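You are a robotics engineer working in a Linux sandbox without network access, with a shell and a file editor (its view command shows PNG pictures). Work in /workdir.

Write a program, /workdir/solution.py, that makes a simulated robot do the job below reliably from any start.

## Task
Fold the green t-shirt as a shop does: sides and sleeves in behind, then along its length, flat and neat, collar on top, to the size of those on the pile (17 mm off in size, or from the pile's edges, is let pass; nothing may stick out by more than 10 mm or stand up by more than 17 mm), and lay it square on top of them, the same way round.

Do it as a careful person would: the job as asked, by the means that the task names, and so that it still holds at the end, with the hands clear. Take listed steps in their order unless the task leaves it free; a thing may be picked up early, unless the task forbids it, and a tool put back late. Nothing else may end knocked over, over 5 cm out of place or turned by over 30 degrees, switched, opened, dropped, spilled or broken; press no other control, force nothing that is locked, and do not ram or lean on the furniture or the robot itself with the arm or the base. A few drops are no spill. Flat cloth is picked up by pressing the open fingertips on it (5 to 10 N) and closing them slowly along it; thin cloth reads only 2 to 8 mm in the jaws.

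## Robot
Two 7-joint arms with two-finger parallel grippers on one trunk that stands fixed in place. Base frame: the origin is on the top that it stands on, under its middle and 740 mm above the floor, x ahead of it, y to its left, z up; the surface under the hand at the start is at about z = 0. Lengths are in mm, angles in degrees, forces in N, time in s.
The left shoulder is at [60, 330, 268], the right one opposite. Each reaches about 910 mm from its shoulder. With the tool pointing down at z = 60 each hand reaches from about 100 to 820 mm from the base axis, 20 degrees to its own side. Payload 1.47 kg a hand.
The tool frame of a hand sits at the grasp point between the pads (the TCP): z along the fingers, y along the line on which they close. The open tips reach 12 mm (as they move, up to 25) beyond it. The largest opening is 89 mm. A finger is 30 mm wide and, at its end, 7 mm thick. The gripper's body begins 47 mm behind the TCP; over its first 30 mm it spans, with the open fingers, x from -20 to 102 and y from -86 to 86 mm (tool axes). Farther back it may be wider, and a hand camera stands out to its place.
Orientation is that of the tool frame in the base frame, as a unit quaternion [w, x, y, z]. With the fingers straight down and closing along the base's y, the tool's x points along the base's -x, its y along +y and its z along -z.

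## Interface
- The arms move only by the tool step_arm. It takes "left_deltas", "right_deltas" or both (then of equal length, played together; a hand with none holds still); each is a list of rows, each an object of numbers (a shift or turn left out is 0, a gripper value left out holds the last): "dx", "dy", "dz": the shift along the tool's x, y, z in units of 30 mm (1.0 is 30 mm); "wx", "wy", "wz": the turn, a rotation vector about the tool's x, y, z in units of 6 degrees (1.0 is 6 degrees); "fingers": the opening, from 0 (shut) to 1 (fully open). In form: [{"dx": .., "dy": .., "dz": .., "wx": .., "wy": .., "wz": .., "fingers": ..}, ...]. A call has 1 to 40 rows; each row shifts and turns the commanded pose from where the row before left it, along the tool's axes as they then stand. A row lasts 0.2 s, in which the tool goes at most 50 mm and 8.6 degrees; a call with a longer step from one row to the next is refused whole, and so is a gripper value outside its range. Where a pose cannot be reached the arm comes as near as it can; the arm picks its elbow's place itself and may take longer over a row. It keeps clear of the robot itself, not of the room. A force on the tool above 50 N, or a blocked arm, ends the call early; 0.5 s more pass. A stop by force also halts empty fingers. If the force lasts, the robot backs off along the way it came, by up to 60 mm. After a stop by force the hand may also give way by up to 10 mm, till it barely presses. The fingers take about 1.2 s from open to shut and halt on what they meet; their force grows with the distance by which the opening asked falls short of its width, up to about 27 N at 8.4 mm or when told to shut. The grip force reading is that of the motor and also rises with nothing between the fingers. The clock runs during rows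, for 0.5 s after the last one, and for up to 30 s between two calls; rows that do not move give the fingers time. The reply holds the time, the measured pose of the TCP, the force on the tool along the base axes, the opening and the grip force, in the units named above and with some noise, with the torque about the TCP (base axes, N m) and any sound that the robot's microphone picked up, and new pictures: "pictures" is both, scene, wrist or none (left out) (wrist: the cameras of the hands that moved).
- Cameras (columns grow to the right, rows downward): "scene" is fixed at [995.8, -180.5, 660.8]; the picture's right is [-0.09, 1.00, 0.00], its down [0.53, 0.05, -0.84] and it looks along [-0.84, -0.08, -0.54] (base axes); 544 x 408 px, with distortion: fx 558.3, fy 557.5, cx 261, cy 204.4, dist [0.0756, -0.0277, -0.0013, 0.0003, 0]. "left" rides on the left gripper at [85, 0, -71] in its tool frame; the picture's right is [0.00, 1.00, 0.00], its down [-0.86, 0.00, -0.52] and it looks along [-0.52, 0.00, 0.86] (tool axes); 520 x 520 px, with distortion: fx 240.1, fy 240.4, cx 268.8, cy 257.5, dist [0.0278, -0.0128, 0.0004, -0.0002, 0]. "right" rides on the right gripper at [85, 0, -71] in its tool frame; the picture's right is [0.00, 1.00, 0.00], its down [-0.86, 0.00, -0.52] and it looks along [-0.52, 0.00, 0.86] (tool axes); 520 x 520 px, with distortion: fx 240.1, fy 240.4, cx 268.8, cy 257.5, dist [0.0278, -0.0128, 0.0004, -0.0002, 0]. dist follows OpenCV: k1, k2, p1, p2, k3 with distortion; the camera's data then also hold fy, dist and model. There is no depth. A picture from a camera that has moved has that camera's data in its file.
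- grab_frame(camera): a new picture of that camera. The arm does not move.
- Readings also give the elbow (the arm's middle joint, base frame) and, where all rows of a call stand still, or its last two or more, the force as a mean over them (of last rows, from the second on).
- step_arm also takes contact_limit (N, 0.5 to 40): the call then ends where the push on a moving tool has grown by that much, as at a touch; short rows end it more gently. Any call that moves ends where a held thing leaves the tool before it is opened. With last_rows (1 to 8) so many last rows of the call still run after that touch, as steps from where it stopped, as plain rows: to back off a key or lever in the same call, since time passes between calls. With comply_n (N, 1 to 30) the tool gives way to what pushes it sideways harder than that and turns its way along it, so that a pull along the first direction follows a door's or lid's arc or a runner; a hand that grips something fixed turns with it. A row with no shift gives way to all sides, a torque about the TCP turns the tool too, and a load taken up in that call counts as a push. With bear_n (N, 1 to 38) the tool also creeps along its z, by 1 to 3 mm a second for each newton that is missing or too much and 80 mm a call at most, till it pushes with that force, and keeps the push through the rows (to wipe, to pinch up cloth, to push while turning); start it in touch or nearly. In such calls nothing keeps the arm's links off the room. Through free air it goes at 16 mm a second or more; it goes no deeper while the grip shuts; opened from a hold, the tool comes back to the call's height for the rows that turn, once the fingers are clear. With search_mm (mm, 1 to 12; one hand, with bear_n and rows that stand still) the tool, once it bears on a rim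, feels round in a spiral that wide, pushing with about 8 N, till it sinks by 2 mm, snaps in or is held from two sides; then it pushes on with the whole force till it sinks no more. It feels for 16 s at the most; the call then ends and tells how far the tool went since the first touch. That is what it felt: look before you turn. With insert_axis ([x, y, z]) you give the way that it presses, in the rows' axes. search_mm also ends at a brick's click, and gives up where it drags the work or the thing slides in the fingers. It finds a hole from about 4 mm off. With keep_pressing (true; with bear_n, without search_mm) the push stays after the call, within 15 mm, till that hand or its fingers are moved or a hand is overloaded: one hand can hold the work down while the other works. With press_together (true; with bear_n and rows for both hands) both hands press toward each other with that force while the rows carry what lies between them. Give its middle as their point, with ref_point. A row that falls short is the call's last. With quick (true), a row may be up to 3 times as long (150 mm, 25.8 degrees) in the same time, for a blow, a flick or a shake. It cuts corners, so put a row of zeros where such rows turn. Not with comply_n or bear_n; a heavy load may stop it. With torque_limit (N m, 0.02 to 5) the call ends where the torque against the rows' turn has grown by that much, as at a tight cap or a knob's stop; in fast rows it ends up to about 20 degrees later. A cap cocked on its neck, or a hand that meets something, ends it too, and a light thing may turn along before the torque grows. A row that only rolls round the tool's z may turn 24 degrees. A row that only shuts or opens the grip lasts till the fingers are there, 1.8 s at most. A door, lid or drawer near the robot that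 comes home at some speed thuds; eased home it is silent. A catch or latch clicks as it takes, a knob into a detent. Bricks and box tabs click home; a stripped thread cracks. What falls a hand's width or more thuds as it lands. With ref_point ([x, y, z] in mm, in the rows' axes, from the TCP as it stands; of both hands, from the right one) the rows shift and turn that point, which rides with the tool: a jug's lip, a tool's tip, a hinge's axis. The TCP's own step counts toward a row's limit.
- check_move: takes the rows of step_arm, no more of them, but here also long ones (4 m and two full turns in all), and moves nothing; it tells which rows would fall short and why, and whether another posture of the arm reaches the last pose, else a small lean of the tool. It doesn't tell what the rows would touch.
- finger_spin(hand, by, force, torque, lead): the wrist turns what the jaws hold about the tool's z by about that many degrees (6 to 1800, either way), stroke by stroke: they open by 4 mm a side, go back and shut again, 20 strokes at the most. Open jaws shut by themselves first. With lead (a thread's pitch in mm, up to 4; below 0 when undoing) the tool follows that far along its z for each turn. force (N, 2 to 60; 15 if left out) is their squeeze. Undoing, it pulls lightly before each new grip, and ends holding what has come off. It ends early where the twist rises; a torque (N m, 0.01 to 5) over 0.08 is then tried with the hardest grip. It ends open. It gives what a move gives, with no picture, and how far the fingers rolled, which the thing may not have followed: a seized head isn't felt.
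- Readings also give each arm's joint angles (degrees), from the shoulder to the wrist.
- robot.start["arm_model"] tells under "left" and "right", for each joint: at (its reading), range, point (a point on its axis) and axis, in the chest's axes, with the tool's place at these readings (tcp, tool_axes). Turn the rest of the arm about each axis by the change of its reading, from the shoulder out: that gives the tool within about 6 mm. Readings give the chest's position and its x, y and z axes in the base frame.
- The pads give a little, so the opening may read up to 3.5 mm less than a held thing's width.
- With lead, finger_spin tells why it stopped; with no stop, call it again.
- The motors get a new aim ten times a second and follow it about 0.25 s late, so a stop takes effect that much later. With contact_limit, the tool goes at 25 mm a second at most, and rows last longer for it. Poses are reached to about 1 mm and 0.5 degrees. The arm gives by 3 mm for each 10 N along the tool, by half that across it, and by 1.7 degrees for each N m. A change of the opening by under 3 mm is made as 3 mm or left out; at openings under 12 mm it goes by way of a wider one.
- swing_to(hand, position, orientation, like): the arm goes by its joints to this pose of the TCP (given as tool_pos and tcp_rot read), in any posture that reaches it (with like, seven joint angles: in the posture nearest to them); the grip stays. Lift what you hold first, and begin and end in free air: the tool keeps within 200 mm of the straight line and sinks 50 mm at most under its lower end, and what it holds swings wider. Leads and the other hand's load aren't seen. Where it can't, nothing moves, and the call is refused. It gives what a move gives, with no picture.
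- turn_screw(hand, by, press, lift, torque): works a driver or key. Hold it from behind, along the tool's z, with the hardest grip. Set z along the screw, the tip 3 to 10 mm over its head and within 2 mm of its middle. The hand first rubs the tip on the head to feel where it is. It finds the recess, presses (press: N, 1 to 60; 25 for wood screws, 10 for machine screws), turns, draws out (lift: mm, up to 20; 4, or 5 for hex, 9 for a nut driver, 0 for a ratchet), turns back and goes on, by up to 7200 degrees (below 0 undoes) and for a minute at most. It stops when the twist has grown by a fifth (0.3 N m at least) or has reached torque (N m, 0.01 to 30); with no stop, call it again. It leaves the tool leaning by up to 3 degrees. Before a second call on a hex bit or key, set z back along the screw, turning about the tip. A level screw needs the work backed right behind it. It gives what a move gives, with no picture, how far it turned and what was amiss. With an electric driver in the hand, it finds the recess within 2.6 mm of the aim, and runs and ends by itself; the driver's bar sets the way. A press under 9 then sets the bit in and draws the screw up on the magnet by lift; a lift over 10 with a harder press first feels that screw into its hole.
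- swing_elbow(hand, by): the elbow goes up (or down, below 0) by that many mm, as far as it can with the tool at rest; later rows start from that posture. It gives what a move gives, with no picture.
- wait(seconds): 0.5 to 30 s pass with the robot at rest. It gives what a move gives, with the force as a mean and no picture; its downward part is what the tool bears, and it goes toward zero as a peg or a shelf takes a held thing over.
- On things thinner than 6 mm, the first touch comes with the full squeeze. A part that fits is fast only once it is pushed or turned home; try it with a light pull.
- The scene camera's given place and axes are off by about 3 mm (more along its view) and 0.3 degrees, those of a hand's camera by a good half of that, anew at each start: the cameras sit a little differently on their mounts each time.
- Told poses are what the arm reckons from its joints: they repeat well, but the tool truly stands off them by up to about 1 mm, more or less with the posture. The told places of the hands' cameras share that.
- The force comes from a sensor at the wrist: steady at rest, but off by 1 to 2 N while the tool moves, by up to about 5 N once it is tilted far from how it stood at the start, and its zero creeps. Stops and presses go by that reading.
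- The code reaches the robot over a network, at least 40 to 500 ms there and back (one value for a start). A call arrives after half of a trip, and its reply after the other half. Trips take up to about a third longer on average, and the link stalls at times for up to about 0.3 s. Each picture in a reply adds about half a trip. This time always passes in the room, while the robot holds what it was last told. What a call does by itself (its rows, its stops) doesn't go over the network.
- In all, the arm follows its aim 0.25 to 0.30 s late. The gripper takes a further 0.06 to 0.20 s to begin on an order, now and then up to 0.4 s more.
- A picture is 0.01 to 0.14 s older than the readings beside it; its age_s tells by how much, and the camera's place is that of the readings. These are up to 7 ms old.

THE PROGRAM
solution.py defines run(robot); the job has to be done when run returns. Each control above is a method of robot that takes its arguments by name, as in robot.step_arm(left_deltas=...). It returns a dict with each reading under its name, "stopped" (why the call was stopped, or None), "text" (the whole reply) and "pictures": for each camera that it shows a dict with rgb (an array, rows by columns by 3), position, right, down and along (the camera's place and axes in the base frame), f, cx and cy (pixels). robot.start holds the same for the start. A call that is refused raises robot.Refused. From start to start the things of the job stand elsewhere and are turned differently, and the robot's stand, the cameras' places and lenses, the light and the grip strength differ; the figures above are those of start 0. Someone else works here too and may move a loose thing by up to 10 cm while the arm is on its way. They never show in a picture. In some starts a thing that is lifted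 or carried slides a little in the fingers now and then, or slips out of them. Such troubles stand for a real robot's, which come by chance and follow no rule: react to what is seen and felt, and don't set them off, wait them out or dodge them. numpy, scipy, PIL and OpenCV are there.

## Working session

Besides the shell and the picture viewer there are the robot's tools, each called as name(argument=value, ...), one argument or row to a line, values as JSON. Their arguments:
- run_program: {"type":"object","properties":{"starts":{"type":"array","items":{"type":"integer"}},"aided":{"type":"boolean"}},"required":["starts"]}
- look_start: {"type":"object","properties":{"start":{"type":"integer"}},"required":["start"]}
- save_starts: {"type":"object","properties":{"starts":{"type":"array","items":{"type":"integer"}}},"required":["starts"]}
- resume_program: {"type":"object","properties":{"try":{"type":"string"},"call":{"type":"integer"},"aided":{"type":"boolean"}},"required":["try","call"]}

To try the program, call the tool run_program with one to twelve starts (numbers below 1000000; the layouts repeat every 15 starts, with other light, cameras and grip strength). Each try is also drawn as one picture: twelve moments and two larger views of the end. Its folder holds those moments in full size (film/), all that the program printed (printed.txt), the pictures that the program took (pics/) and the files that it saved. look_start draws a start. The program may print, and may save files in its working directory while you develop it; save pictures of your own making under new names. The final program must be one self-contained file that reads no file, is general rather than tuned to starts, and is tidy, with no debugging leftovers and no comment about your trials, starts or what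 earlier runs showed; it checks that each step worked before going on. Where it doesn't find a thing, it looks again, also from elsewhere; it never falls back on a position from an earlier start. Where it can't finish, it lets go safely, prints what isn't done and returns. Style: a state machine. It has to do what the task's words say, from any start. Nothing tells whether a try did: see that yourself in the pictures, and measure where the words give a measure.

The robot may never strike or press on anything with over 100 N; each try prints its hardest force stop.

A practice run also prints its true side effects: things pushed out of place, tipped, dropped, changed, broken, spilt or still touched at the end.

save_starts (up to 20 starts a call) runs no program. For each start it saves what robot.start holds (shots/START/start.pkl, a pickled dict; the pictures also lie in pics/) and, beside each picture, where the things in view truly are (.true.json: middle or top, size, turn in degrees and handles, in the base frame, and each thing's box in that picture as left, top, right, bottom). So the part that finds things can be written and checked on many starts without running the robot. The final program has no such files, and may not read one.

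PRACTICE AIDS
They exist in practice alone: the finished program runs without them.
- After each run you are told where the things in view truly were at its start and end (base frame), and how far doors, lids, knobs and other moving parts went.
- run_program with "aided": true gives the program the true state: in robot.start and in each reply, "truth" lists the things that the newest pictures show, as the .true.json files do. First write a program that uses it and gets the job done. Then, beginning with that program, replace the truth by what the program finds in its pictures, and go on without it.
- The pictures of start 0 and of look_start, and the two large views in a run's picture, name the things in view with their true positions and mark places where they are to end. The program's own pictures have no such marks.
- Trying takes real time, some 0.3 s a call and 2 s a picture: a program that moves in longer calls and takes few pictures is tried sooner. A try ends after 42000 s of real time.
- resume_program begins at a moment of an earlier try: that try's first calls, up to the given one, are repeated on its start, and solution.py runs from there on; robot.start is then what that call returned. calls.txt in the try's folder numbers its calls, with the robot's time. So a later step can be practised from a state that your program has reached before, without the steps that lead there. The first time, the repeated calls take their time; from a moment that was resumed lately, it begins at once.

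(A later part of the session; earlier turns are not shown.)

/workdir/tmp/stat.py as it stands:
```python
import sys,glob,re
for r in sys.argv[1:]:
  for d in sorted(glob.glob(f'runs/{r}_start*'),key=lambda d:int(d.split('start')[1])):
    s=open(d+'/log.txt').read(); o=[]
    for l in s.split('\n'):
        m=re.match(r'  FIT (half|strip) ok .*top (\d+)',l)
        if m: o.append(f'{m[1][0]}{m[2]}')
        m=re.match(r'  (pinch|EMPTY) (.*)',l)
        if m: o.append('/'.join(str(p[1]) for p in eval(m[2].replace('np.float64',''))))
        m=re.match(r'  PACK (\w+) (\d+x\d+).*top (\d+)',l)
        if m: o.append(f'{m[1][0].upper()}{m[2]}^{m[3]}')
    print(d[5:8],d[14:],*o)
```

```bash
cd /workdir && cat src/e_job.py
```

```text
# ---------------------------------------------------------------- the job

MOST_VISITS = 8     # to any one state
TOLERANCE = 17      # in size, at the pile's edges and in height
NEARBY = np.array([0, 70, 70j, -70j])    # where to look for a thing that isn't where it was
SIDE_PATS = np.array([60 + 65j, 20 + 65j, -20 + 65j, -55 + 65j, -88 + 61j, -90 + 30j])
PATS = np.concatenate([SIDE_PATS, [-90], SIDE_PATS[::-1].conj()])
PAT_FORCE = 12
SLIDE_FORCE = 9
DRAW_FORCE = 3
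EDGE_STATIONS = np.array([80, 45, 10, -25])


class Job:
    """Each state is a method that does one step and returns the next state."""

    def __init__(self, robot):
        self.arms = Arms(robot)
        self.sighting = list(robot.start["pictures"].values())
        self.visits = Counter()
        self.shirt = self.pile = self.room = None
        self.doubted = None     # a place that the shirt seemed to have left
        self.side = 1           # the side that is tucked first
        self.hand = None        # the hand that takes the folded shirt to the pile
        self.length = PILE_LENGTH

    # ------------------------------------------------------------ looking

    def look_at(self, hand, point, z):
        """A view from straight above a point."""
        target = look_pose(hand, point, z, self.room)
        if abs(spot(self.arms.pose(OTHER[hand])) - spot(target)) < 320:
            self.arms.travel({OTHER[hand]: rest_pose(OTHER[hand])})
        self.arms.travel({hand: target}, FULL_OPENING)
        return View(self.arms.pictures([hand]), z)

    def look_along(self, aside):
        """A view of the whole shirt, from above both of its ends."""
        self.arms.travel({hand: eased(hand, untwisted(hand, pose(self.shirt(t + 1j * aside * self.side), 280, self.shirt.angle)))
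                          for hand, t in zip(hem_and_collar_hands(self.shirt), (55, 385))}, TUCK_OPENING)
        return View(self.arms.pictures(HANDS), 6)

    def seek(self, name, find, points, z, hand=None):
        """Look from above each point in turn till the thing is found, and then from right above it."""
        for point in points:
            for _ in range(2):
                view = self.look_at(hand or min(HANDS, key=lambda h: abs(point - BASE[h])), point, z)
                place = find(view)
                if place is None:
                    break
                if abs(place.origin - point) < 50:
                    return place, view
                point = place.origin
        raise Stuck(f"{name} is not to be seen")

    def see_pile(self, points):
        self.pile = self.seek("the pile", locate_pile, points, PILE_TOP - 6)[0]

    def see_packet(self, z):
        """Find and measure the folded shirt, which lies on the level z."""
        angles = self.shirt.angle + np.arange(-32, 33, 8)
        place, view = self.seek("a neatly folded shirt", lambda view: locate(view.green, PACKET, angles, 0.4, 0.45),
                                self.shirt(NEARBY), z + PACKET_EDGE, self.hand)
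        self.shirt, self.length, _ = measure(view.green, place)
        return view

    def still_there(self, hands, outline, z):
        """A doubt is settled once a new look from above has found the shirt in the same place."""
        if not self.doubted or abs(self.doubted(outline) - self.shirt(outline)).max() > 10:
            green = View(self.arms.pictures(hands), z).green
            now = refine(green, outline, self.shirt, stiffness=0.01)
            if abs(now(outline) - self.shirt(outline)).max() > 18 or agreement(green, outline, now, margin=20)[1] > 0.22:
                self.doubted = self.shirt
                return False
        self.doubted = None
        return True

    def collar_drift(self):
        """How far the trailing collar end lies to the side of the pile's middle line."""
        green = View(self.arms.pictures([self.hand]), 5).green
        collar = locate_collar(green, self.pile.moved(self.pile.local(spot(self.arms.pose(self.hand))).real + 45))
        return self.pile.local(collar(NECK_IN_PACKET)).imag if collar else 0.0

    def highest_spot(self):
        """Where the shirt on the pile stands highest, and how high. The hand starts above it."""
        above = self.arms.pose(self.hand)
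        across = 1j * heading(bearing(spot(above) - BASE[self.hand]))
        pictures = []
        for shift in (0, 55, -55):
            self.arms.go({self.hand: above + pose(shift * across, 0, 0)})
            pictures += self.arms.pictures([self.hand])
        local = np.arange(-125, 126)[:, None] + 1j * np.arange(-105, 106)
        heights = relief(pictures, self.shirt(local), np.arange(0, 60, 1.5) + PILE_TOP) - PILE_TOP
        return local.flat[heights.argmax()], heights.max()

    # ------------------------------------------------------------ handling

    def take(self, ways, opening, top, outline, least=BOTH_PLIES):
        """Pinch the shirt at the start of the ways and lift it a little. Tells whether that worked."""
        arms = self.arms
        arms.go({hand: [raised(way[0], 75)] for hand, way in ways.items()}, opening=opening)
        if not self.still_there(ways, outline, 0.6 * top):
            return False
        on_cloth = {hand: raised(way[0], top) for hand, way in ways.items()}
        if arms.pinch(on_cloth, opening) > least:
            try:
                arms.go({hand: way[1] for hand, way in ways.items()}, step=20, carrying=True)
                return True
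            except Dropped:
                arms.go(on_cloth, step=20)
        arms.fingers(ways, [opening] * 2)
        arms.rise(ways, 60)
        return False

    def tuck(self, side, goal, tuck, outline):
        arms, axis = self.arms, heading(self.shirt.angle)
        ways = {hand: np.array([eased(hand, p, axis) for p in way])
                for hand, way in tuck_ways(self.shirt, goal, side, tuck).items()}
        if self.take(ways, TUCK_OPENING, 8, outline):
            arms.go({hand: way[2:] for hand, way in ways.items()}, step=23, carrying=True)
            arms.fingers(HANDS, [22])
            arms.go({hand: way[-1] + pose(5j * side * axis, 37, 0) for hand, way in ways.items()}, step=35)
            self.shirt = goal

    def slide(self, places, top, opening, force, step):
        """Bear on the folded shirt with open fingers and slide them through these places."""
        arms, hand = self.arms, self.hand
        way = untwisted(hand, [pose(place.origin, top, place.angle) for place in places])
        way = np.array([eased(hand, p, heading(p[3])) for p in way])
        arms.travel({hand: raised(way[0], 90)}, opening)
        arms.press({hand: way[0]}, opening, force)
        arms.go({hand: raised(way[1:], arms.pose(hand)[2] - top)}, step=step, turn=5, bear_n=force)
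        arms.rise([hand], 50)

    def reach(self, point, z):
        """The pose of the shut fingers at this point of the pile, which the hand comes near. None if out of reach."""
        arms, hand = self.arms, self.hand
        p = eased(hand, untwisted(hand, pose(point, z, self.pile.angle)))
        if strain(hand, p) > 5 or abs(point - BASE[hand]) < 150:
            return None
        if arms.pose(hand)[2] > 150 or abs(p[3] - arms.pose(hand)[3]) > 90:
            arms.travel({hand: raised(p, 60)}, 0)
        return p

    def pat(self, points):
        for point in self.shirt(np.array(points)):
            p = self.reach(point, PILE_TOP + PACKET_THICKNESS)
            if p is not None:
                self.arms.press({self.hand: p}, 0, PAT_FORCE)
                self.arms.rise([self.hand], 35)

    def push_in(self, side, station, overhang):
        """Push an edge that overhangs the pile in from the side."""
        p = self.reach(self.pile(station + 1j * side * (PILE_WIDTH / 2 - 3)), PILE_TOP + 2)
        if p is not None:
            outside = p + pose(1j * side * (overhang + 23) * heading(self.pile.angle), 0, 0)
            self.arms.go({self.hand: [raised(outside, 50), outside]}, step=25)
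            self.arms.go({self.hand: p}, step=6)
            self.arms.go({self.hand: [outside, raised(outside, 50)]}, step=20)

    def let_go(self):
        """Lower whatever is held, open the hands and take them clear."""
        arms = self.arms
        low = [hand for hand in HANDS if arms.pose(hand)[2] < 200]
        for hand in low:
            with contextlib.suppress(Stuck, arms.robot.Refused):
                if arms.holds(hand):
                    arms.rise([hand], min(0, PILE_TOP + 25 - arms.pose(hand)[2]), step=20)
        if low:
            with contextlib.suppress(Stuck, arms.robot.Refused):
                arms.fingers(low, [TUCK_OPENING] * 3)
                arms.rise(low, 100)

    # ------------------------------------------------------------ states

    def find_shirt(self):
        self.arms.lift_elbows(HANDS)
        for point in (None, 350 + 0j, 350 + 350j, 350 - 350j):
            view = View(self.sighting, 3) if point is None else self.look_at("left" if point.imag > 0 else "right", point, 3)
            self.shirt = locate(view.green, OPEN, range(0, 360, 8), 0.35, 0.3)
            if self.shirt:
                self.side = far_side(self.shirt)
                return self.find_pile
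        raise Stuck("the green shirt is not to be seen")

    def find_pile(self):
        glimpse = locate(View(self.sighting, PILE_TOP - 6).blue, PILE, range(0, 360, 12), 0.4, 0.2)
        around = self.shirt(LENGTH / 2 + 455 * heading(np.array([0, 25, -25, 180])))
        self.see_pile([point for point in ([glimpse.origin] if glimpse else []) + list(around) if point.real > 0])
        return self.inspect

    def inspect(self):
        """See how far the folding has got."""
        angles = self.shirt.angle + np.arange(-40, 41, 8)
        shapes = (OPEN, self.tuck_first_side), (ONE_SIDE_IN[self.side], self.tuck_second_side), (STRIP, self.halve)
        for aside, contradicted in ((30, 0.12), (-20, 0.22)):
            green = self.look_along(aside).green
            for outline, state in shapes:
                place = locate(green, outline, angles, 0.5, contradicted)
                if place:
                    self.shirt = place
                    return state
        raise Stuck("the shirt lies in no shape that can be folded on")

    def tuck_first_side(self):
        self.room = Room(self.shirt, self.pile)
        self.tuck(self.side, work_place(self.shirt, self.side, self.room), FIRST_TUCK, OPEN)
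        return self.inspect

    def tuck_second_side(self):
        self.tuck(-self.side, strip_after(self.shirt, self.side), SECOND_TUCK, ONE_SIDE_IN[self.side])
        return self.inspect

    def halve(self):
        arms, strip, axis = self.arms, self.shirt, heading(self.shirt.angle)
        ways = {hand: np.array([eased(hand, p, axis) for p in way]) for hand, way in halve_ways(strip, self.room).items()}
        apart = {hand: ways[hand][0] + pose(t * axis, 170, 0) for hand, t in zip(hem_and_collar_hands(strip), (-110, 110))}
        arms.go(apart, opening=HALVE_OPENING)
        arms.lift_elbows(HANDS)
        if not self.take(ways, HALVE_OPENING, 16, STRIP):
            arms.go(apart)
            return self.inspect
        arms.go({hand: way[2:] for hand, way in ways.items()}, step=20, carrying=True)
        arms.fingers(HANDS, [40])
        arms.go({hand: [way[-1] + pose(13 * axis, 55, 0), apart[hand]] for hand, way in ways.items()}, step=35)
        arms.travel({hand: rest_pose(hand) for hand in HANDS})
        self.shirt = packet_after(strip)
        self.hand = carrier(self.shirt, self.pile, self.room)
        return self.stage

    def stage(self):
        """Bring the folded shirt in line with the pile, on its collar side."""
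        self.see_pile(self.pile(NEARBY))
        self.room.pile, stage = self.pile, stage_for(self.pile)
        self.see_packet(0)
        for _ in range(3):
            offset = stage.local(self.shirt.origin)
            if -12 < offset.real < 40 and abs(offset.imag) < 15 and abs(wrap(self.shirt.angle - stage.angle)) < 6:
                return self.lay
            self.slide(slide_places(self.shirt, stage, self.room), 12, 80, SLIDE_FORCE, step=22)
            self.shirt = stage
            self.see_packet(0)
        return self.stage

    def lay(self):
        arms, hand = self.arms, self.hand
        opening, least = (LAY_OPENING, ALL_PLIES) if self.visits[self.lay] == 1 else (DEEP_OPENING, BOTH_PLIES)
        way = lay_way(hand, self.shirt, self.length, self.pile, opening)
        arms.travel({hand: raised(way[0], 130)}, opening)
        if not self.take({hand: way}, opening, 22, PACKET, least):
            return self.stage
        arms.go({hand: way[2:4]}, step=15, turn=5, carrying=True)
        way = lay_way(hand, self.shirt, self.length, self.pile, opening, -STEER_GAIN * self.collar_drift())
        arms.go({hand: way[4:-1]}, step=15, turn=5, carrying=True)
        arms.go({hand: way[-1]}, step=5, opening=opening)
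        arms.rise([hand], 60)
        self.shirt = self.pile
        return self.square

    def square(self):
        """Draw the collar end across if it has come to lie to one side."""
        green = self.see_packet(PILE_TOP).green
        over = {side: overhangs(green, self.pile, side, EDGE_STATIONS[:2]).max() for side in (1, -1)}
        short = min(over, key=over.get)
        miss = min(-over[short], (over[-short] - over[short]) / 2)
        if miss < 6 or self.visits[self.square] > 1:
            return self.flatten
        places = [self.shirt.moved(55 + 1j * short * across, 90) for across in (45, 45 + SLIDE_LAG + min(miss - 2, 13))]
        self.slide(places, PILE_TOP + PACKET_THICKNESS, 50, DRAW_FORCE, step=4)
        return self.square

    def flatten(self):
        self.pat(PATS)
        return self.trim

    def trim(self):
        green = self.see_packet(PILE_TOP).green
        for side in (1, -1):
            for station, overhang in zip(EDGE_STATIONS, overhangs(green, self.pile, side, EDGE_STATIONS)):
                if overhang > 6:
                    self.push_in(side, station, overhang)
        return self.check

    def check(self):
        """Measure the result, and pat down what still stands up."""
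        place, length, width = measure(self.see_packet(PILE_TOP).green, self.pile)
        local, height = self.highest_spot()
        if height > PACKET_THICKNESS + TOLERANCE - 5 and self.visits[self.check] < 4:
            inside = np.clip(local.real, -90, 80) + 1j * np.clip(local.imag, -68, 68)
            self.pat(inside + np.array([0, 15, -15]))
            return self.trim
        edges = self.pile.local(place(box(length, width))) - FOOTPRINT
        misses = {"is off in size": max(abs(length - PILE_LENGTH), abs(width - PILE_WIDTH)),
                  "is off the pile's edges": max(abs(edges.real).max(), abs(edges.imag).max()),
                  "stands up": height - PACKET_THICKNESS}
        faults = [f"{fault} by {miss:.0f} mm" for fault, miss in misses.items() if miss > TOLERANCE]
        if faults:
            raise Stuck("the shirt " + " and ".join(faults))
        return None

    def recover(self):
        """The cloth has slipped from a hand: go on from whatever it lies like now."""
        self.let_go()
        return self.stage if self.hand else self.inspect


def run(robot):
    job = Job(robot)
    state = job.find_shirt
    while state:
        job.visits[state] += 1
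        try:
            if job.visits[state] > MOST_VISITS:
                raise Stuck("it has been tried too often")
            state = state()
        except Dropped:
            state = job.recover
        except (Stuck, robot.Refused) as reason:
            print(f"Not done: the shirt isn't folded and square on the pile. Stopped at '{state.__name__}': {reason}")
            job.let_go()
            return
```

run_program(
  starts=[270,271,274,278,280,272,273,275,276,277,279,281],
  aided=true,
)

```text
start 270: the program ran to its end; ended at 109 s after 64 calls; force stops 0; side effects: none; picture: runs/055_start270/film.png
truly, at the start (base frame, mm): green t-shirt middle [301.0, -170.0, 2.0], its own corners (two of the hem, then the upper outer ends) [[220.0, 103.0, 2.0], [16.0, -160.0, 2.0], [238.0, -440.0, 3.0], [546.0, -40.0, 3.0]], the middle of its top edge [462.0, -294.0, 2.0], 100% lying open; folded blue t-shirt middle [634.0, -519.0, 31.0], turned 125.0 degrees; folded yellow t-shirt middle [618.0, -514.0, 10.0], turned 123.0 degrees
truly, at the end (base frame, mm): green t-shirt middle [329.0, -120.0, 16.0], its own corners (two of the hem, then the upper outer ends) [[328.0, -110.0, 1.0], [323.0, -126.0, 1.0], [403.0, -91.0, 14.0], [328.0, -205.0, 4.0]], the middle of its top edge [421.0, -193.0, 2.0], 26% lying open
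Not done: the shirt isn't folded and square on the pile. Stopped at 'halve': stopped in row 4 (right hand): the arm was blocked; the commanded pose is now the measured one

start 271: the program ran to its end; ended at 340 s after 224 calls; force stops 0; side effects: none; picture: runs/055_start271/film.png
truly, at the start (base frame, mm): green t-shirt middle [266.0, 61.0, 2.0], its own corners (two of the hem, then the upper outer ends) [[60.0, -136.0, 2.0], [387.0, -197.0, 2.0], [535.0, 127.0, 3.0], [39.0, 220.0, 3.0]], the middle of its top edge [303.0, 260.0, 2.0], 100% lying open
truly, at the end (base frame, mm): green t-shirt middle [55.0, 535.0, 52.0], its own corners (two of the hem, then the upper outer ends) [[137.0, 612.0, 51.0], [152.0, 565.0, 49.0], [81.0, 608.0, 51.0], [107.0, 489.0, 55.0]], the middle of its top edge [154.0, 583.0, 47.0], 27% lying open; folded blue t-shirt middle [62.0, 543.0, 31.0], turned -65.0 degrees; folded yellow t-shirt middle [77.0, 538.0, 10.0], turned -69.0 degrees

start 274: the program ran to its end; ended at 76 s after 49 calls; force stops 0; side effects: none; picture: runs/055_start274/film.png
truly, at the start (base frame, mm): green t-shirt middle [271.0, -152.0, 2.0], its own corners (two of the hem, then the upper outer ends) [[193.0, 122.0, 2.0], [-14.0, -138.0, 2.0], [203.0, -421.0, 3.0], [517.0, -26.0, 3.0]], the middle of its top edge [429.0, -279.0, 2.0], 100% lying open
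truly, at the end (base frame, mm): green t-shirt middle [368.0, -198.0, 5.0], its own corners (two of the hem, then the upper outer ends) [[215.0, -24.0, 2.0], [120.0, -138.0, 2.0], [328.0, -431.0, 2.0], [426.0, -296.0, 1.0]], the middle of its top edge [543.0, -299.0, 2.0], 72% lying open; folded blue t-shirt middle [689.0, -433.0, 31.0], turned 150.0 degrees; folded yellow t-shirt middle [680.0, -443.0, 10.0], turned 147.0 degrees
Not done: the shirt isn't folded and square on the pile. Stopped at 'inspect': the shirt lies in no shape that can be folded on

start 278: the program ran to its end; ended at 394 s after 229 calls; force stops 0; side effects: none; picture: runs/055_start278/film.png
truly, at the start (base frame, mm): green t-shirt middle [315.0, -214.0, 2.0], its own corners (two of the hem, then the upper outer ends) [[152.0, -449.0, 2.0], [485.0, -444.0, 3.0], [565.0, -96.0, 2.0], [61.0, -104.0, 3.0]], the middle of its top edge [312.0, -12.0, 2.0], 100% lying open; folded blue t-shirt middle [220.0, 115.0, 32.0], turned -119.0 degrees; folded yellow t-shirt middle [223.0, 108.0, 11.0], turned -122.0 degrees
truly, at the end (base frame, mm): green t-shirt middle [226.0, 122.0, 53.0], its own corners (two of the hem, then the upper outer ends) [[309.0, 95.0, 52.0], [302.0, 64.0, 51.0], [307.0, 146.0, 51.0], [233.0, 45.0, 55.0]], the middle of its top edge [318.0, 70.0, 46.0], 26% lying open; folded blue t-shirt middle [221.0, 115.0, 31.0], turned -120.0 degrees; folded yellow t-shirt middle [223.0, 108.0, 10.0], turned -122.0 degrees

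start 280: the program ran to its end; ended at 312 s after 194 calls; force stops 0; side effects: none; picture: runs/055_start280/film.png
truly, at the start (base frame, mm): green t-shirt middle [315.0, 102.0, 2.0], its own corners (two of the hem, then the upper outer ends) [[159.0, -137.0, 2.0], [492.0, -121.0, 2.0], [561.0, 228.0, 3.0], [57.0, 205.0, 3.0]], the middle of its top edge [305.0, 305.0, 2.0], 100% lying open; folded blue t-shirt middle [241.0, 507.0, 31.0], turned -66.0 degrees; folded yellow t-shirt middle [254.0, 503.0, 10.0], turned -69.0 degrees
truly, at the end (base frame, mm): green t-shirt middle [232.0, 499.0, 52.0], its own corners (two of the hem, then the upper outer ends) [[323.0, 564.0, 53.0], [339.0, 529.0, 52.0], [247.0, 573.0, 51.0], [282.0, 450.0, 55.0]], the middle of its top edge [325.0, 545.0, 51.0], 26% lying open; folded blue t-shirt middle [242.0, 507.0, 31.0], turned -66.0 degrees; folded yellow t-shirt middle [254.0, 503.0, 10.0], turned -69.0 degrees

start 272: the program ran to its end; ended at 448 s after 239 calls; force stops 0; side effects: none; picture: runs/055_start272/film.png
truly, at the start (base frame, mm): green t-shirt middle [276.0, 42.0, 2.0], its own corners (two of the hem, then the upper outer ends) [[36.0, -112.0, 2.0], [346.0, -235.0, 2.0], [553.0, 55.0, 3.0], [84.0, 241.0, 3.0]], the middle of its top edge [351.0, 230.0, 2.0], 100% lying open; folded blue t-shirt middle [177.0, 552.0, 31.0], turned -61.0 degrees; folded yellow t-shirt middle [189.0, 547.0, 10.0], turned -63.0 degrees
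truly, at the end (base frame, mm): green t-shirt middle [171.0, 555.0, 52.0], its own corners (two of the hem, then the upper outer ends) [[243.0, 637.0, 49.0], [273.0, 592.0, 50.0], [174.0, 632.0, 52.0], [233.0, 514.0, 55.0]], the middle of its top edge [266.0, 610.0, 49.0], 27% lying open; folded blue t-shirt middle [177.0, 553.0, 31.0], turned -61.0 degrees; folded yellow t-shirt middle [189.0, 547.0, 10.0], turned -63.0 degrees

start 273: the program ran to its end; ended at 278 s after 155 calls; force stops 0; side effects: none; picture: runs/055_start273/film.png
truly, at the start (base frame, mm): green t-shirt middle [285.0, -150.0, 2.0], its own corners (two of the hem, then the upper outer ends) [[227.0, 130.0, 2.0], [2.0, -115.0, 2.0], [198.0, -413.0, 3.0], [540.0, -42.0, 3.0]], the middle of its top edge [434.0, -287.0, 2.0], 100% lying open; folded blue t-shirt middle [612.0, -399.0, 31.0], turned 129.0 degrees; folded yellow t-shirt middle [595.0, -395.0, 10.0], turned 126.0 degrees
truly, at the end (base frame, mm): green t-shirt middle [624.0, -394.0, 52.0], its own corners (two of the hem, then the upper outer ends) [[558.0, -470.0, 49.0], [537.0, -447.0, 50.0], [637.0, -468.0, 56.0], [542.0, -387.0, 51.0]], the middle of its top edge [532.0, -457.0, 48.0], 26% lying open; folded blue t-shirt middle [614.0, -398.0, 31.0], turned 129.0 degrees; folded yellow t-shirt middle [595.0, -395.0, 10.0], turned 126.0 degrees

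start 275: the program ran to its end; ended at 303 s after 182 calls; force stops 0; side effects: none; picture: runs/055_start275/film.png
truly, at the start (base frame, mm): green t-shirt middle [308.0, 81.0, 2.0], its own corners (two of the hem, then the upper outer ends) [[149.0, -155.0, 2.0], [481.0, -145.0, 2.0], [556.0, 204.0, 3.0], [52.0, 188.0, 3.0]], the middle of its top edge [301.0, 284.0, 2.0], 100% lying open
truly, at the end (base frame, mm): green t-shirt middle [194.0, 507.0, 52.0], its own corners (two of the hem, then the upper outer ends) [[296.0, 554.0, 49.0], [292.0, 495.0, 50.0], [240.0, 567.0, 53.0], [247.0, 459.0, 55.0]], the middle of its top edge [303.0, 516.0, 45.0], 27% lying open; folded yellow t-shirt middle [207.0, 505.0, 10.0], turned -89.0 degrees

start 276: the program ran to its end; ended at 383 s after 261 calls; force stops 0; side effects: none; picture: runs/055_start276/film.png
truly, at the start (base frame, mm): green t-shirt middle [265.0, 71.0, 2.0], its own corners (two of the hem, then the upper outer ends) [[100.0, -162.0, 2.0], [433.0, -159.0, 2.0], [516.0, 187.0, 3.0], [12.0, 184.0, 3.0]], the middle of its top edge [264.0, 274.0, 2.0], 100% lying open; folded blue t-shirt middle [235.0, 562.0, 31.0], turned -108.0 degrees; folded yellow t-shirt middle [241.0, 553.0, 10.0], turned -110.0 degrees
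truly, at the end (base frame, mm): green t-shirt middle [232.0, 568.0, 52.0], its own corners (two of the hem, then the upper outer ends) [[337.0, 574.0, 50.0], [320.0, 523.0, 49.0], [301.0, 618.0, 51.0], [250.0, 503.0, 55.0]], the middle of its top edge [343.0, 536.0, 43.0], 28% lying open; folded blue t-shirt middle [236.0, 564.0, 31.0], turned -108.0 degrees; folded yellow t-shirt middle [241.0, 553.0, 10.0], turned -110.0 degrees

start 277: the program ran to its end; ended at 276 s after 193 calls; force stops 0; side effects: none; picture: runs/055_start277/film.png
truly, at the start (base frame, mm): green t-shirt middle [270.0, 61.0, 2.0], its own corners (two of the hem, then the upper outer ends) [[62.0, -133.0, 2.0], [388.0, -199.0, 2.0], [540.0, 124.0, 3.0], [45.0, 223.0, 3.0]], the middle of its top edge [310.0, 260.0, 2.0], 100% lying open; folded blue t-shirt middle [162.0, 551.0, 31.0], turned -65.0 degrees; folded yellow t-shirt middle [174.0, 547.0, 10.0], turned -67.0 degrees
truly, at the end (base frame, mm): green t-shirt middle [154.0, 548.0, 52.0], its own corners (two of the hem, then the upper outer ends) [[244.0, 615.0, 53.0], [250.0, 592.0, 54.0], [181.0, 622.0, 51.0], [211.0, 508.0, 56.0]], the middle of its top edge [248.0, 589.0, 57.0], 27% lying open; folded blue t-shirt middle [162.0, 552.0, 31.0], turned -65.0 degrees; folded yellow t-shirt middle [174.0, 547.0, 10.0], turned -67.0 degrees

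start 279: the program ran to its end; ended at 429 s after 248 calls; force stops 0; side effects: none; picture: runs/055_start279/film.png
truly, at the start (base frame, mm): green t-shirt middle [297.0, 95.0, 2.0], its own corners (two of the hem, then the upper outer ends) [[194.0, -171.0, 2.0], [516.0, -87.0, 2.0], [511.0, 270.0, 3.0], [25.0, 139.0, 1.0]], the middle of its top edge [245.0, 291.0, 2.0], 100% lying open; folded blue t-shirt middle [215.0, 567.0, 31.0], turned -99.0 degrees; folded yellow t-shirt middle [223.0, 552.0, 10.0], turned -102.0 degrees
truly, at the end (base frame, mm): green t-shirt middle [214.0, 570.0, 53.0], its own corners (two of the hem, then the upper outer ends) [[308.0, 580.0, 55.0], [307.0, 548.0, 51.0], [273.0, 623.0, 51.0], [243.0, 508.0, 55.0]], the middle of its top edge [325.0, 554.0, 43.0], 27% lying open; folded blue t-shirt middle [216.0, 569.0, 31.0], turned -100.0 degrees; folded yellow t-shirt middle [223.0, 552.0, 10.0], turned -102.0 degrees

start 281: the program ran to its end; ended at 290 s after 193 calls; force stops 0; side effects: none; picture: runs/055_start281/film.png
truly, at the start (base frame, mm): green t-shirt middle [267.0, 66.0, 2.0], its own corners (two of the hem, then the upper outer ends) [[78.0, -147.0, 2.0], [409.0, -181.0, 2.0], [529.0, 155.0, 3.0], [27.0, 206.0, 3.0]], the middle of its top edge [287.0, 268.0, 2.0], 100% lying open
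truly, at the end (base frame, mm): green t-shirt middle [100.0, 530.0, 53.0], its own corners (two of the hem, then the upper outer ends) [[212.0, 540.0, 50.0], [191.0, 497.0, 52.0], [159.0, 582.0, 51.0], [115.0, 466.0, 61.0]], the middle of its top edge [203.0, 490.0, 49.0], 27% lying open; folded blue t-shirt middle [106.0, 528.0, 31.0], turned -109.0 degrees; folded yellow t-shirt middle [112.0, 519.0, 10.0], turned -112.0 degrees
```

```bash
cd /workdir; python3 tmp/stat.py 055; python3 tmp/ext.py 055; tail -25 runs/055_start270/log.txt | cut -c1-220; echo; tail -30 runs/055_start274/log.txt | cut -c1-220
```

```text
055 270 4.8/4.8 h19 4.4/4.0 s23 4.4/6.8
055 271 4.0/4.0 h18 4.0/4.3 s22 6.8/4.9 F226x187^38 S233x183^35 7.2 L229x191^32 D231x190^32 P231x194^26 E231x185^32
055 272 4.8/3.9 h18 3.6/4.5 s24 3.9/5.7 F224x178^43 S229x176^40 6.9 L226x182^36 D227x183^36 P229x186^32 E230x184^32 P229x184^31 E229x186^31
055 273 3.6/5.0 h19 4.0/4.3 s23 4.3/5.9 F230x180^38 S230x180^37 6.9 L225x184^31 P227x188^28 E228x188^28
055 274 5.6/4.4 h20 2.8/4.4
055 275 5.1/4.4 h18 4.1/4.8 s22 7.1/5.1 F222x184^41 S230x180^38 7.1 L228x189^39 D230x194^35 P233x196^27 E232x196^27
055 276 4.0/3.6 h19 4.8/4.8 s24 6.4/6.4 F230x188^37 S238x182^35 6.8 L235x185^31 P235x186^26 E235x185^26 P234x186^26 E234x186^26 P237x188^24 E237x188^24 P234x186^25 E233x186^25
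055 277 4.3/4.3 h18 3.5/5.1 s22 7.0/6.2 F217x186^42 S223x183^37 7.4 L222x194^29 D222x194^28 P223x194^25 E224x187^29
055 278 4.2/4.9 h19 4.2/5.3 s24 4.9/7.2 F214x180^47 S227x179^41 6.5 L227x190^38 D228x192^35 P226x190^30 E229x182^34 P227x185^30 E227x186^30
055 279 4.7/3.9 h18 3.9/5.2 s21 6.8/5.2 F226x184^42 S233x182^39 6.5 L234x183^37 D233x186^35 P233x187^30 E233x187^30 P234x188^29 E234x188^29 P231x188^29 E232x188^29
055 280 4.0/4.0 h18 4.0/4.3 s23 4.3/6.8 F221x180^39 S227x176^35 7.1 L223x185^31 D223x183^30 P223x186^24 E223x186^24
055 281 4.8/4.0 h22 4.4/3.6 s24 7.2/6.0 F224x178^41 S233x177^39 5.6 L229x192^30 P229x192^27 E229x192^27
055_start271 drift   1.5  fold  -2 collar  -0 right   2 left  -4 | mid fold   0 mid collar  -1 rect angle 0.0
055_start272 drift  -9.0  fold  10 collar   8 right   6 left  -0 | mid fold  -0 mid collar   3 rect angle 0.0
055_start273 drift  -7.5  fold  -2 collar  -6 right   4 left   2 | mid fold   0 mid collar   4 rect angle 1.1
055_start275 drift -16.5  fold   6 collar   8 right  -2 left   2 | mid fold  -0 mid collar   0 rect angle 0.0
055_start276 drift -12.0  fold   6 collar  10 right   8 left   2 | mid fold   6 mid collar   6 rect angle 0.0
055_start277 drift   0.0  fold   0 collar  -4 right  -0 left  -4 | mid fold   4 mid collar  -2 rect angle -1.1
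055_start278 drift  13.5  fold   8 collar   4 right   8 left   2 | mid fold  10 mid collar   5 rect angle 1.1
055_start279 drift -13.5  fold   6 collar   8 right   2 left  -0 | mid fold   4 mid collar   0 rect angle -1.0
055_start280 drift  -6.0  fold   0 collar  -6 right  -4 left  -8 | mid fold  -2 mid collar  -6 rect angle -0.5
055_start281 drift -25.5  fold   4 collar   2 right  -2 left   0 | mid fold  -2 mid collar   0 rect angle 0.0
10 mean [-7.5  3.9  2.4  2.2 -0.9  1.8  0.8 -0. ] sd [10.2  4.1  5.9  4.1  3.6  4.   3.5  0.7]
fold [0.24 3.62] 3.1
collar [0.03 0.99] 3.5
x [-0.05  3.52] 4.0
  FIT open ok (116,-26)@322.1 0.98/0.01 
[2|3] find_pile
  FIT pile ok (629,-521)@215.8 0.89/0.00 
  FIT pile ok (636,-519)@215.8 0.95/0.00 
[9|12] inspect
  FIT open ok (118,-28)@322.4 0.99/0.01 
[17|26] tuck_first_side
  still 0.59/0.03 2
  pinch [(2.6, 4.8, 32, 30), (3.3, 4.8, 67, -54)]
[42|666] inspect
  FIT half ok (189,-15)@323.4 0.99/0.00 -130/79 -130/79 -130/81 -130/82 -130/82  own (4,7)(2,-165)(347,-252)(344,-78) neck (434,-0) top 19
[47|672] tuck_second_side
  still 0.78/0.00 3
  pinch [(2.7, 4.4, 52, 40), (3.1, 4.0, 40, -38)]
[72|1323] inspect
  FIT strip ok (186,-17)@323.5 1.00/0.00 -79/80 -79/79 -80/78 -80/77 -80/79  own (5,8)(8,2)(352,63)(346,-85) neck (433,0) top 23
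[76|1330] halve
  still 0.67/0.00 1
  pinch [(8.1, 4.4, 79, 95), (5.2, 6.8, -30, 26)]
  STOP step_arm stopped in row 4 (right hand): the arm was blocked; the commanded pose is now the measured one
  WALL halve (45, [26, -31, 26])
Not done: the shirt isn't folded and square on the pile. Stopped at 'halve': stopped in row 4 (right hand): the arm was blocked; the commanded pose is now the measured one
[104|1914] let_go
  STOP step_arm stopped in row 2 (right hand): the arm was blocked (upper arm on something outside); the commanded pose is now the measured one
  WALL let_go (40, [35, -30, 14])

{}
[0|0] find_shirt
  FIT open ok (89,-8)@321.6 0.90/0.01 
[2|3] find_pile
  FIT pile ok (684,-428)@240.0 0.64/0.00 
  FIT pile ok (688,-432)@240.9 0.94/0.01 
[13|19] inspect
  FIT open ok (87,-9)@321.9 0.99/0.00 
  WALL inspect (108, [-5, -23, 18])
[23|31] tuck_first_side
  still 0.60/0.06 1
  pinch [(2.8, 5.6, 32, 34), (3.2, 4.4, 65, -58)]
[46|621] inspect
  FIT half ok (202,-24)@322.2 0.86/0.12 -130/75 -130/80 -130/81 -130/81 -130/82  own (9,7)(1,-140)(344,-250)(342,-73) neck (438,-0) top 20
[50|627] tuck_second_side
  still 0.75/0.01 7
  EMPTY [(3.7, 2.8, 45, 37), (2.9, 4.4, 40, -37)]
[67|1064] inspect
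  FIT strip NO (168,-77)@330.3 0.44/0.54 -80/80 -102/125 -122/112 -130/96 -113/81  own (15,69)(-11,-77)(314,-229)(333,-63) neck (436,-7) top 21
  FIT strip NO (202,-30)@321.6 0.65/0.34 -130/78 -130/82 -130/84 -130/85 -130/84  own (6,13)(3,-135)(348,-236)(341,-69) neck (434,1) top 21
Not done: the shirt isn't folded and square on the pile. Stopped at 'inspect': the shirt lies in no shape that can be folded on
[76|1077] let_go
```

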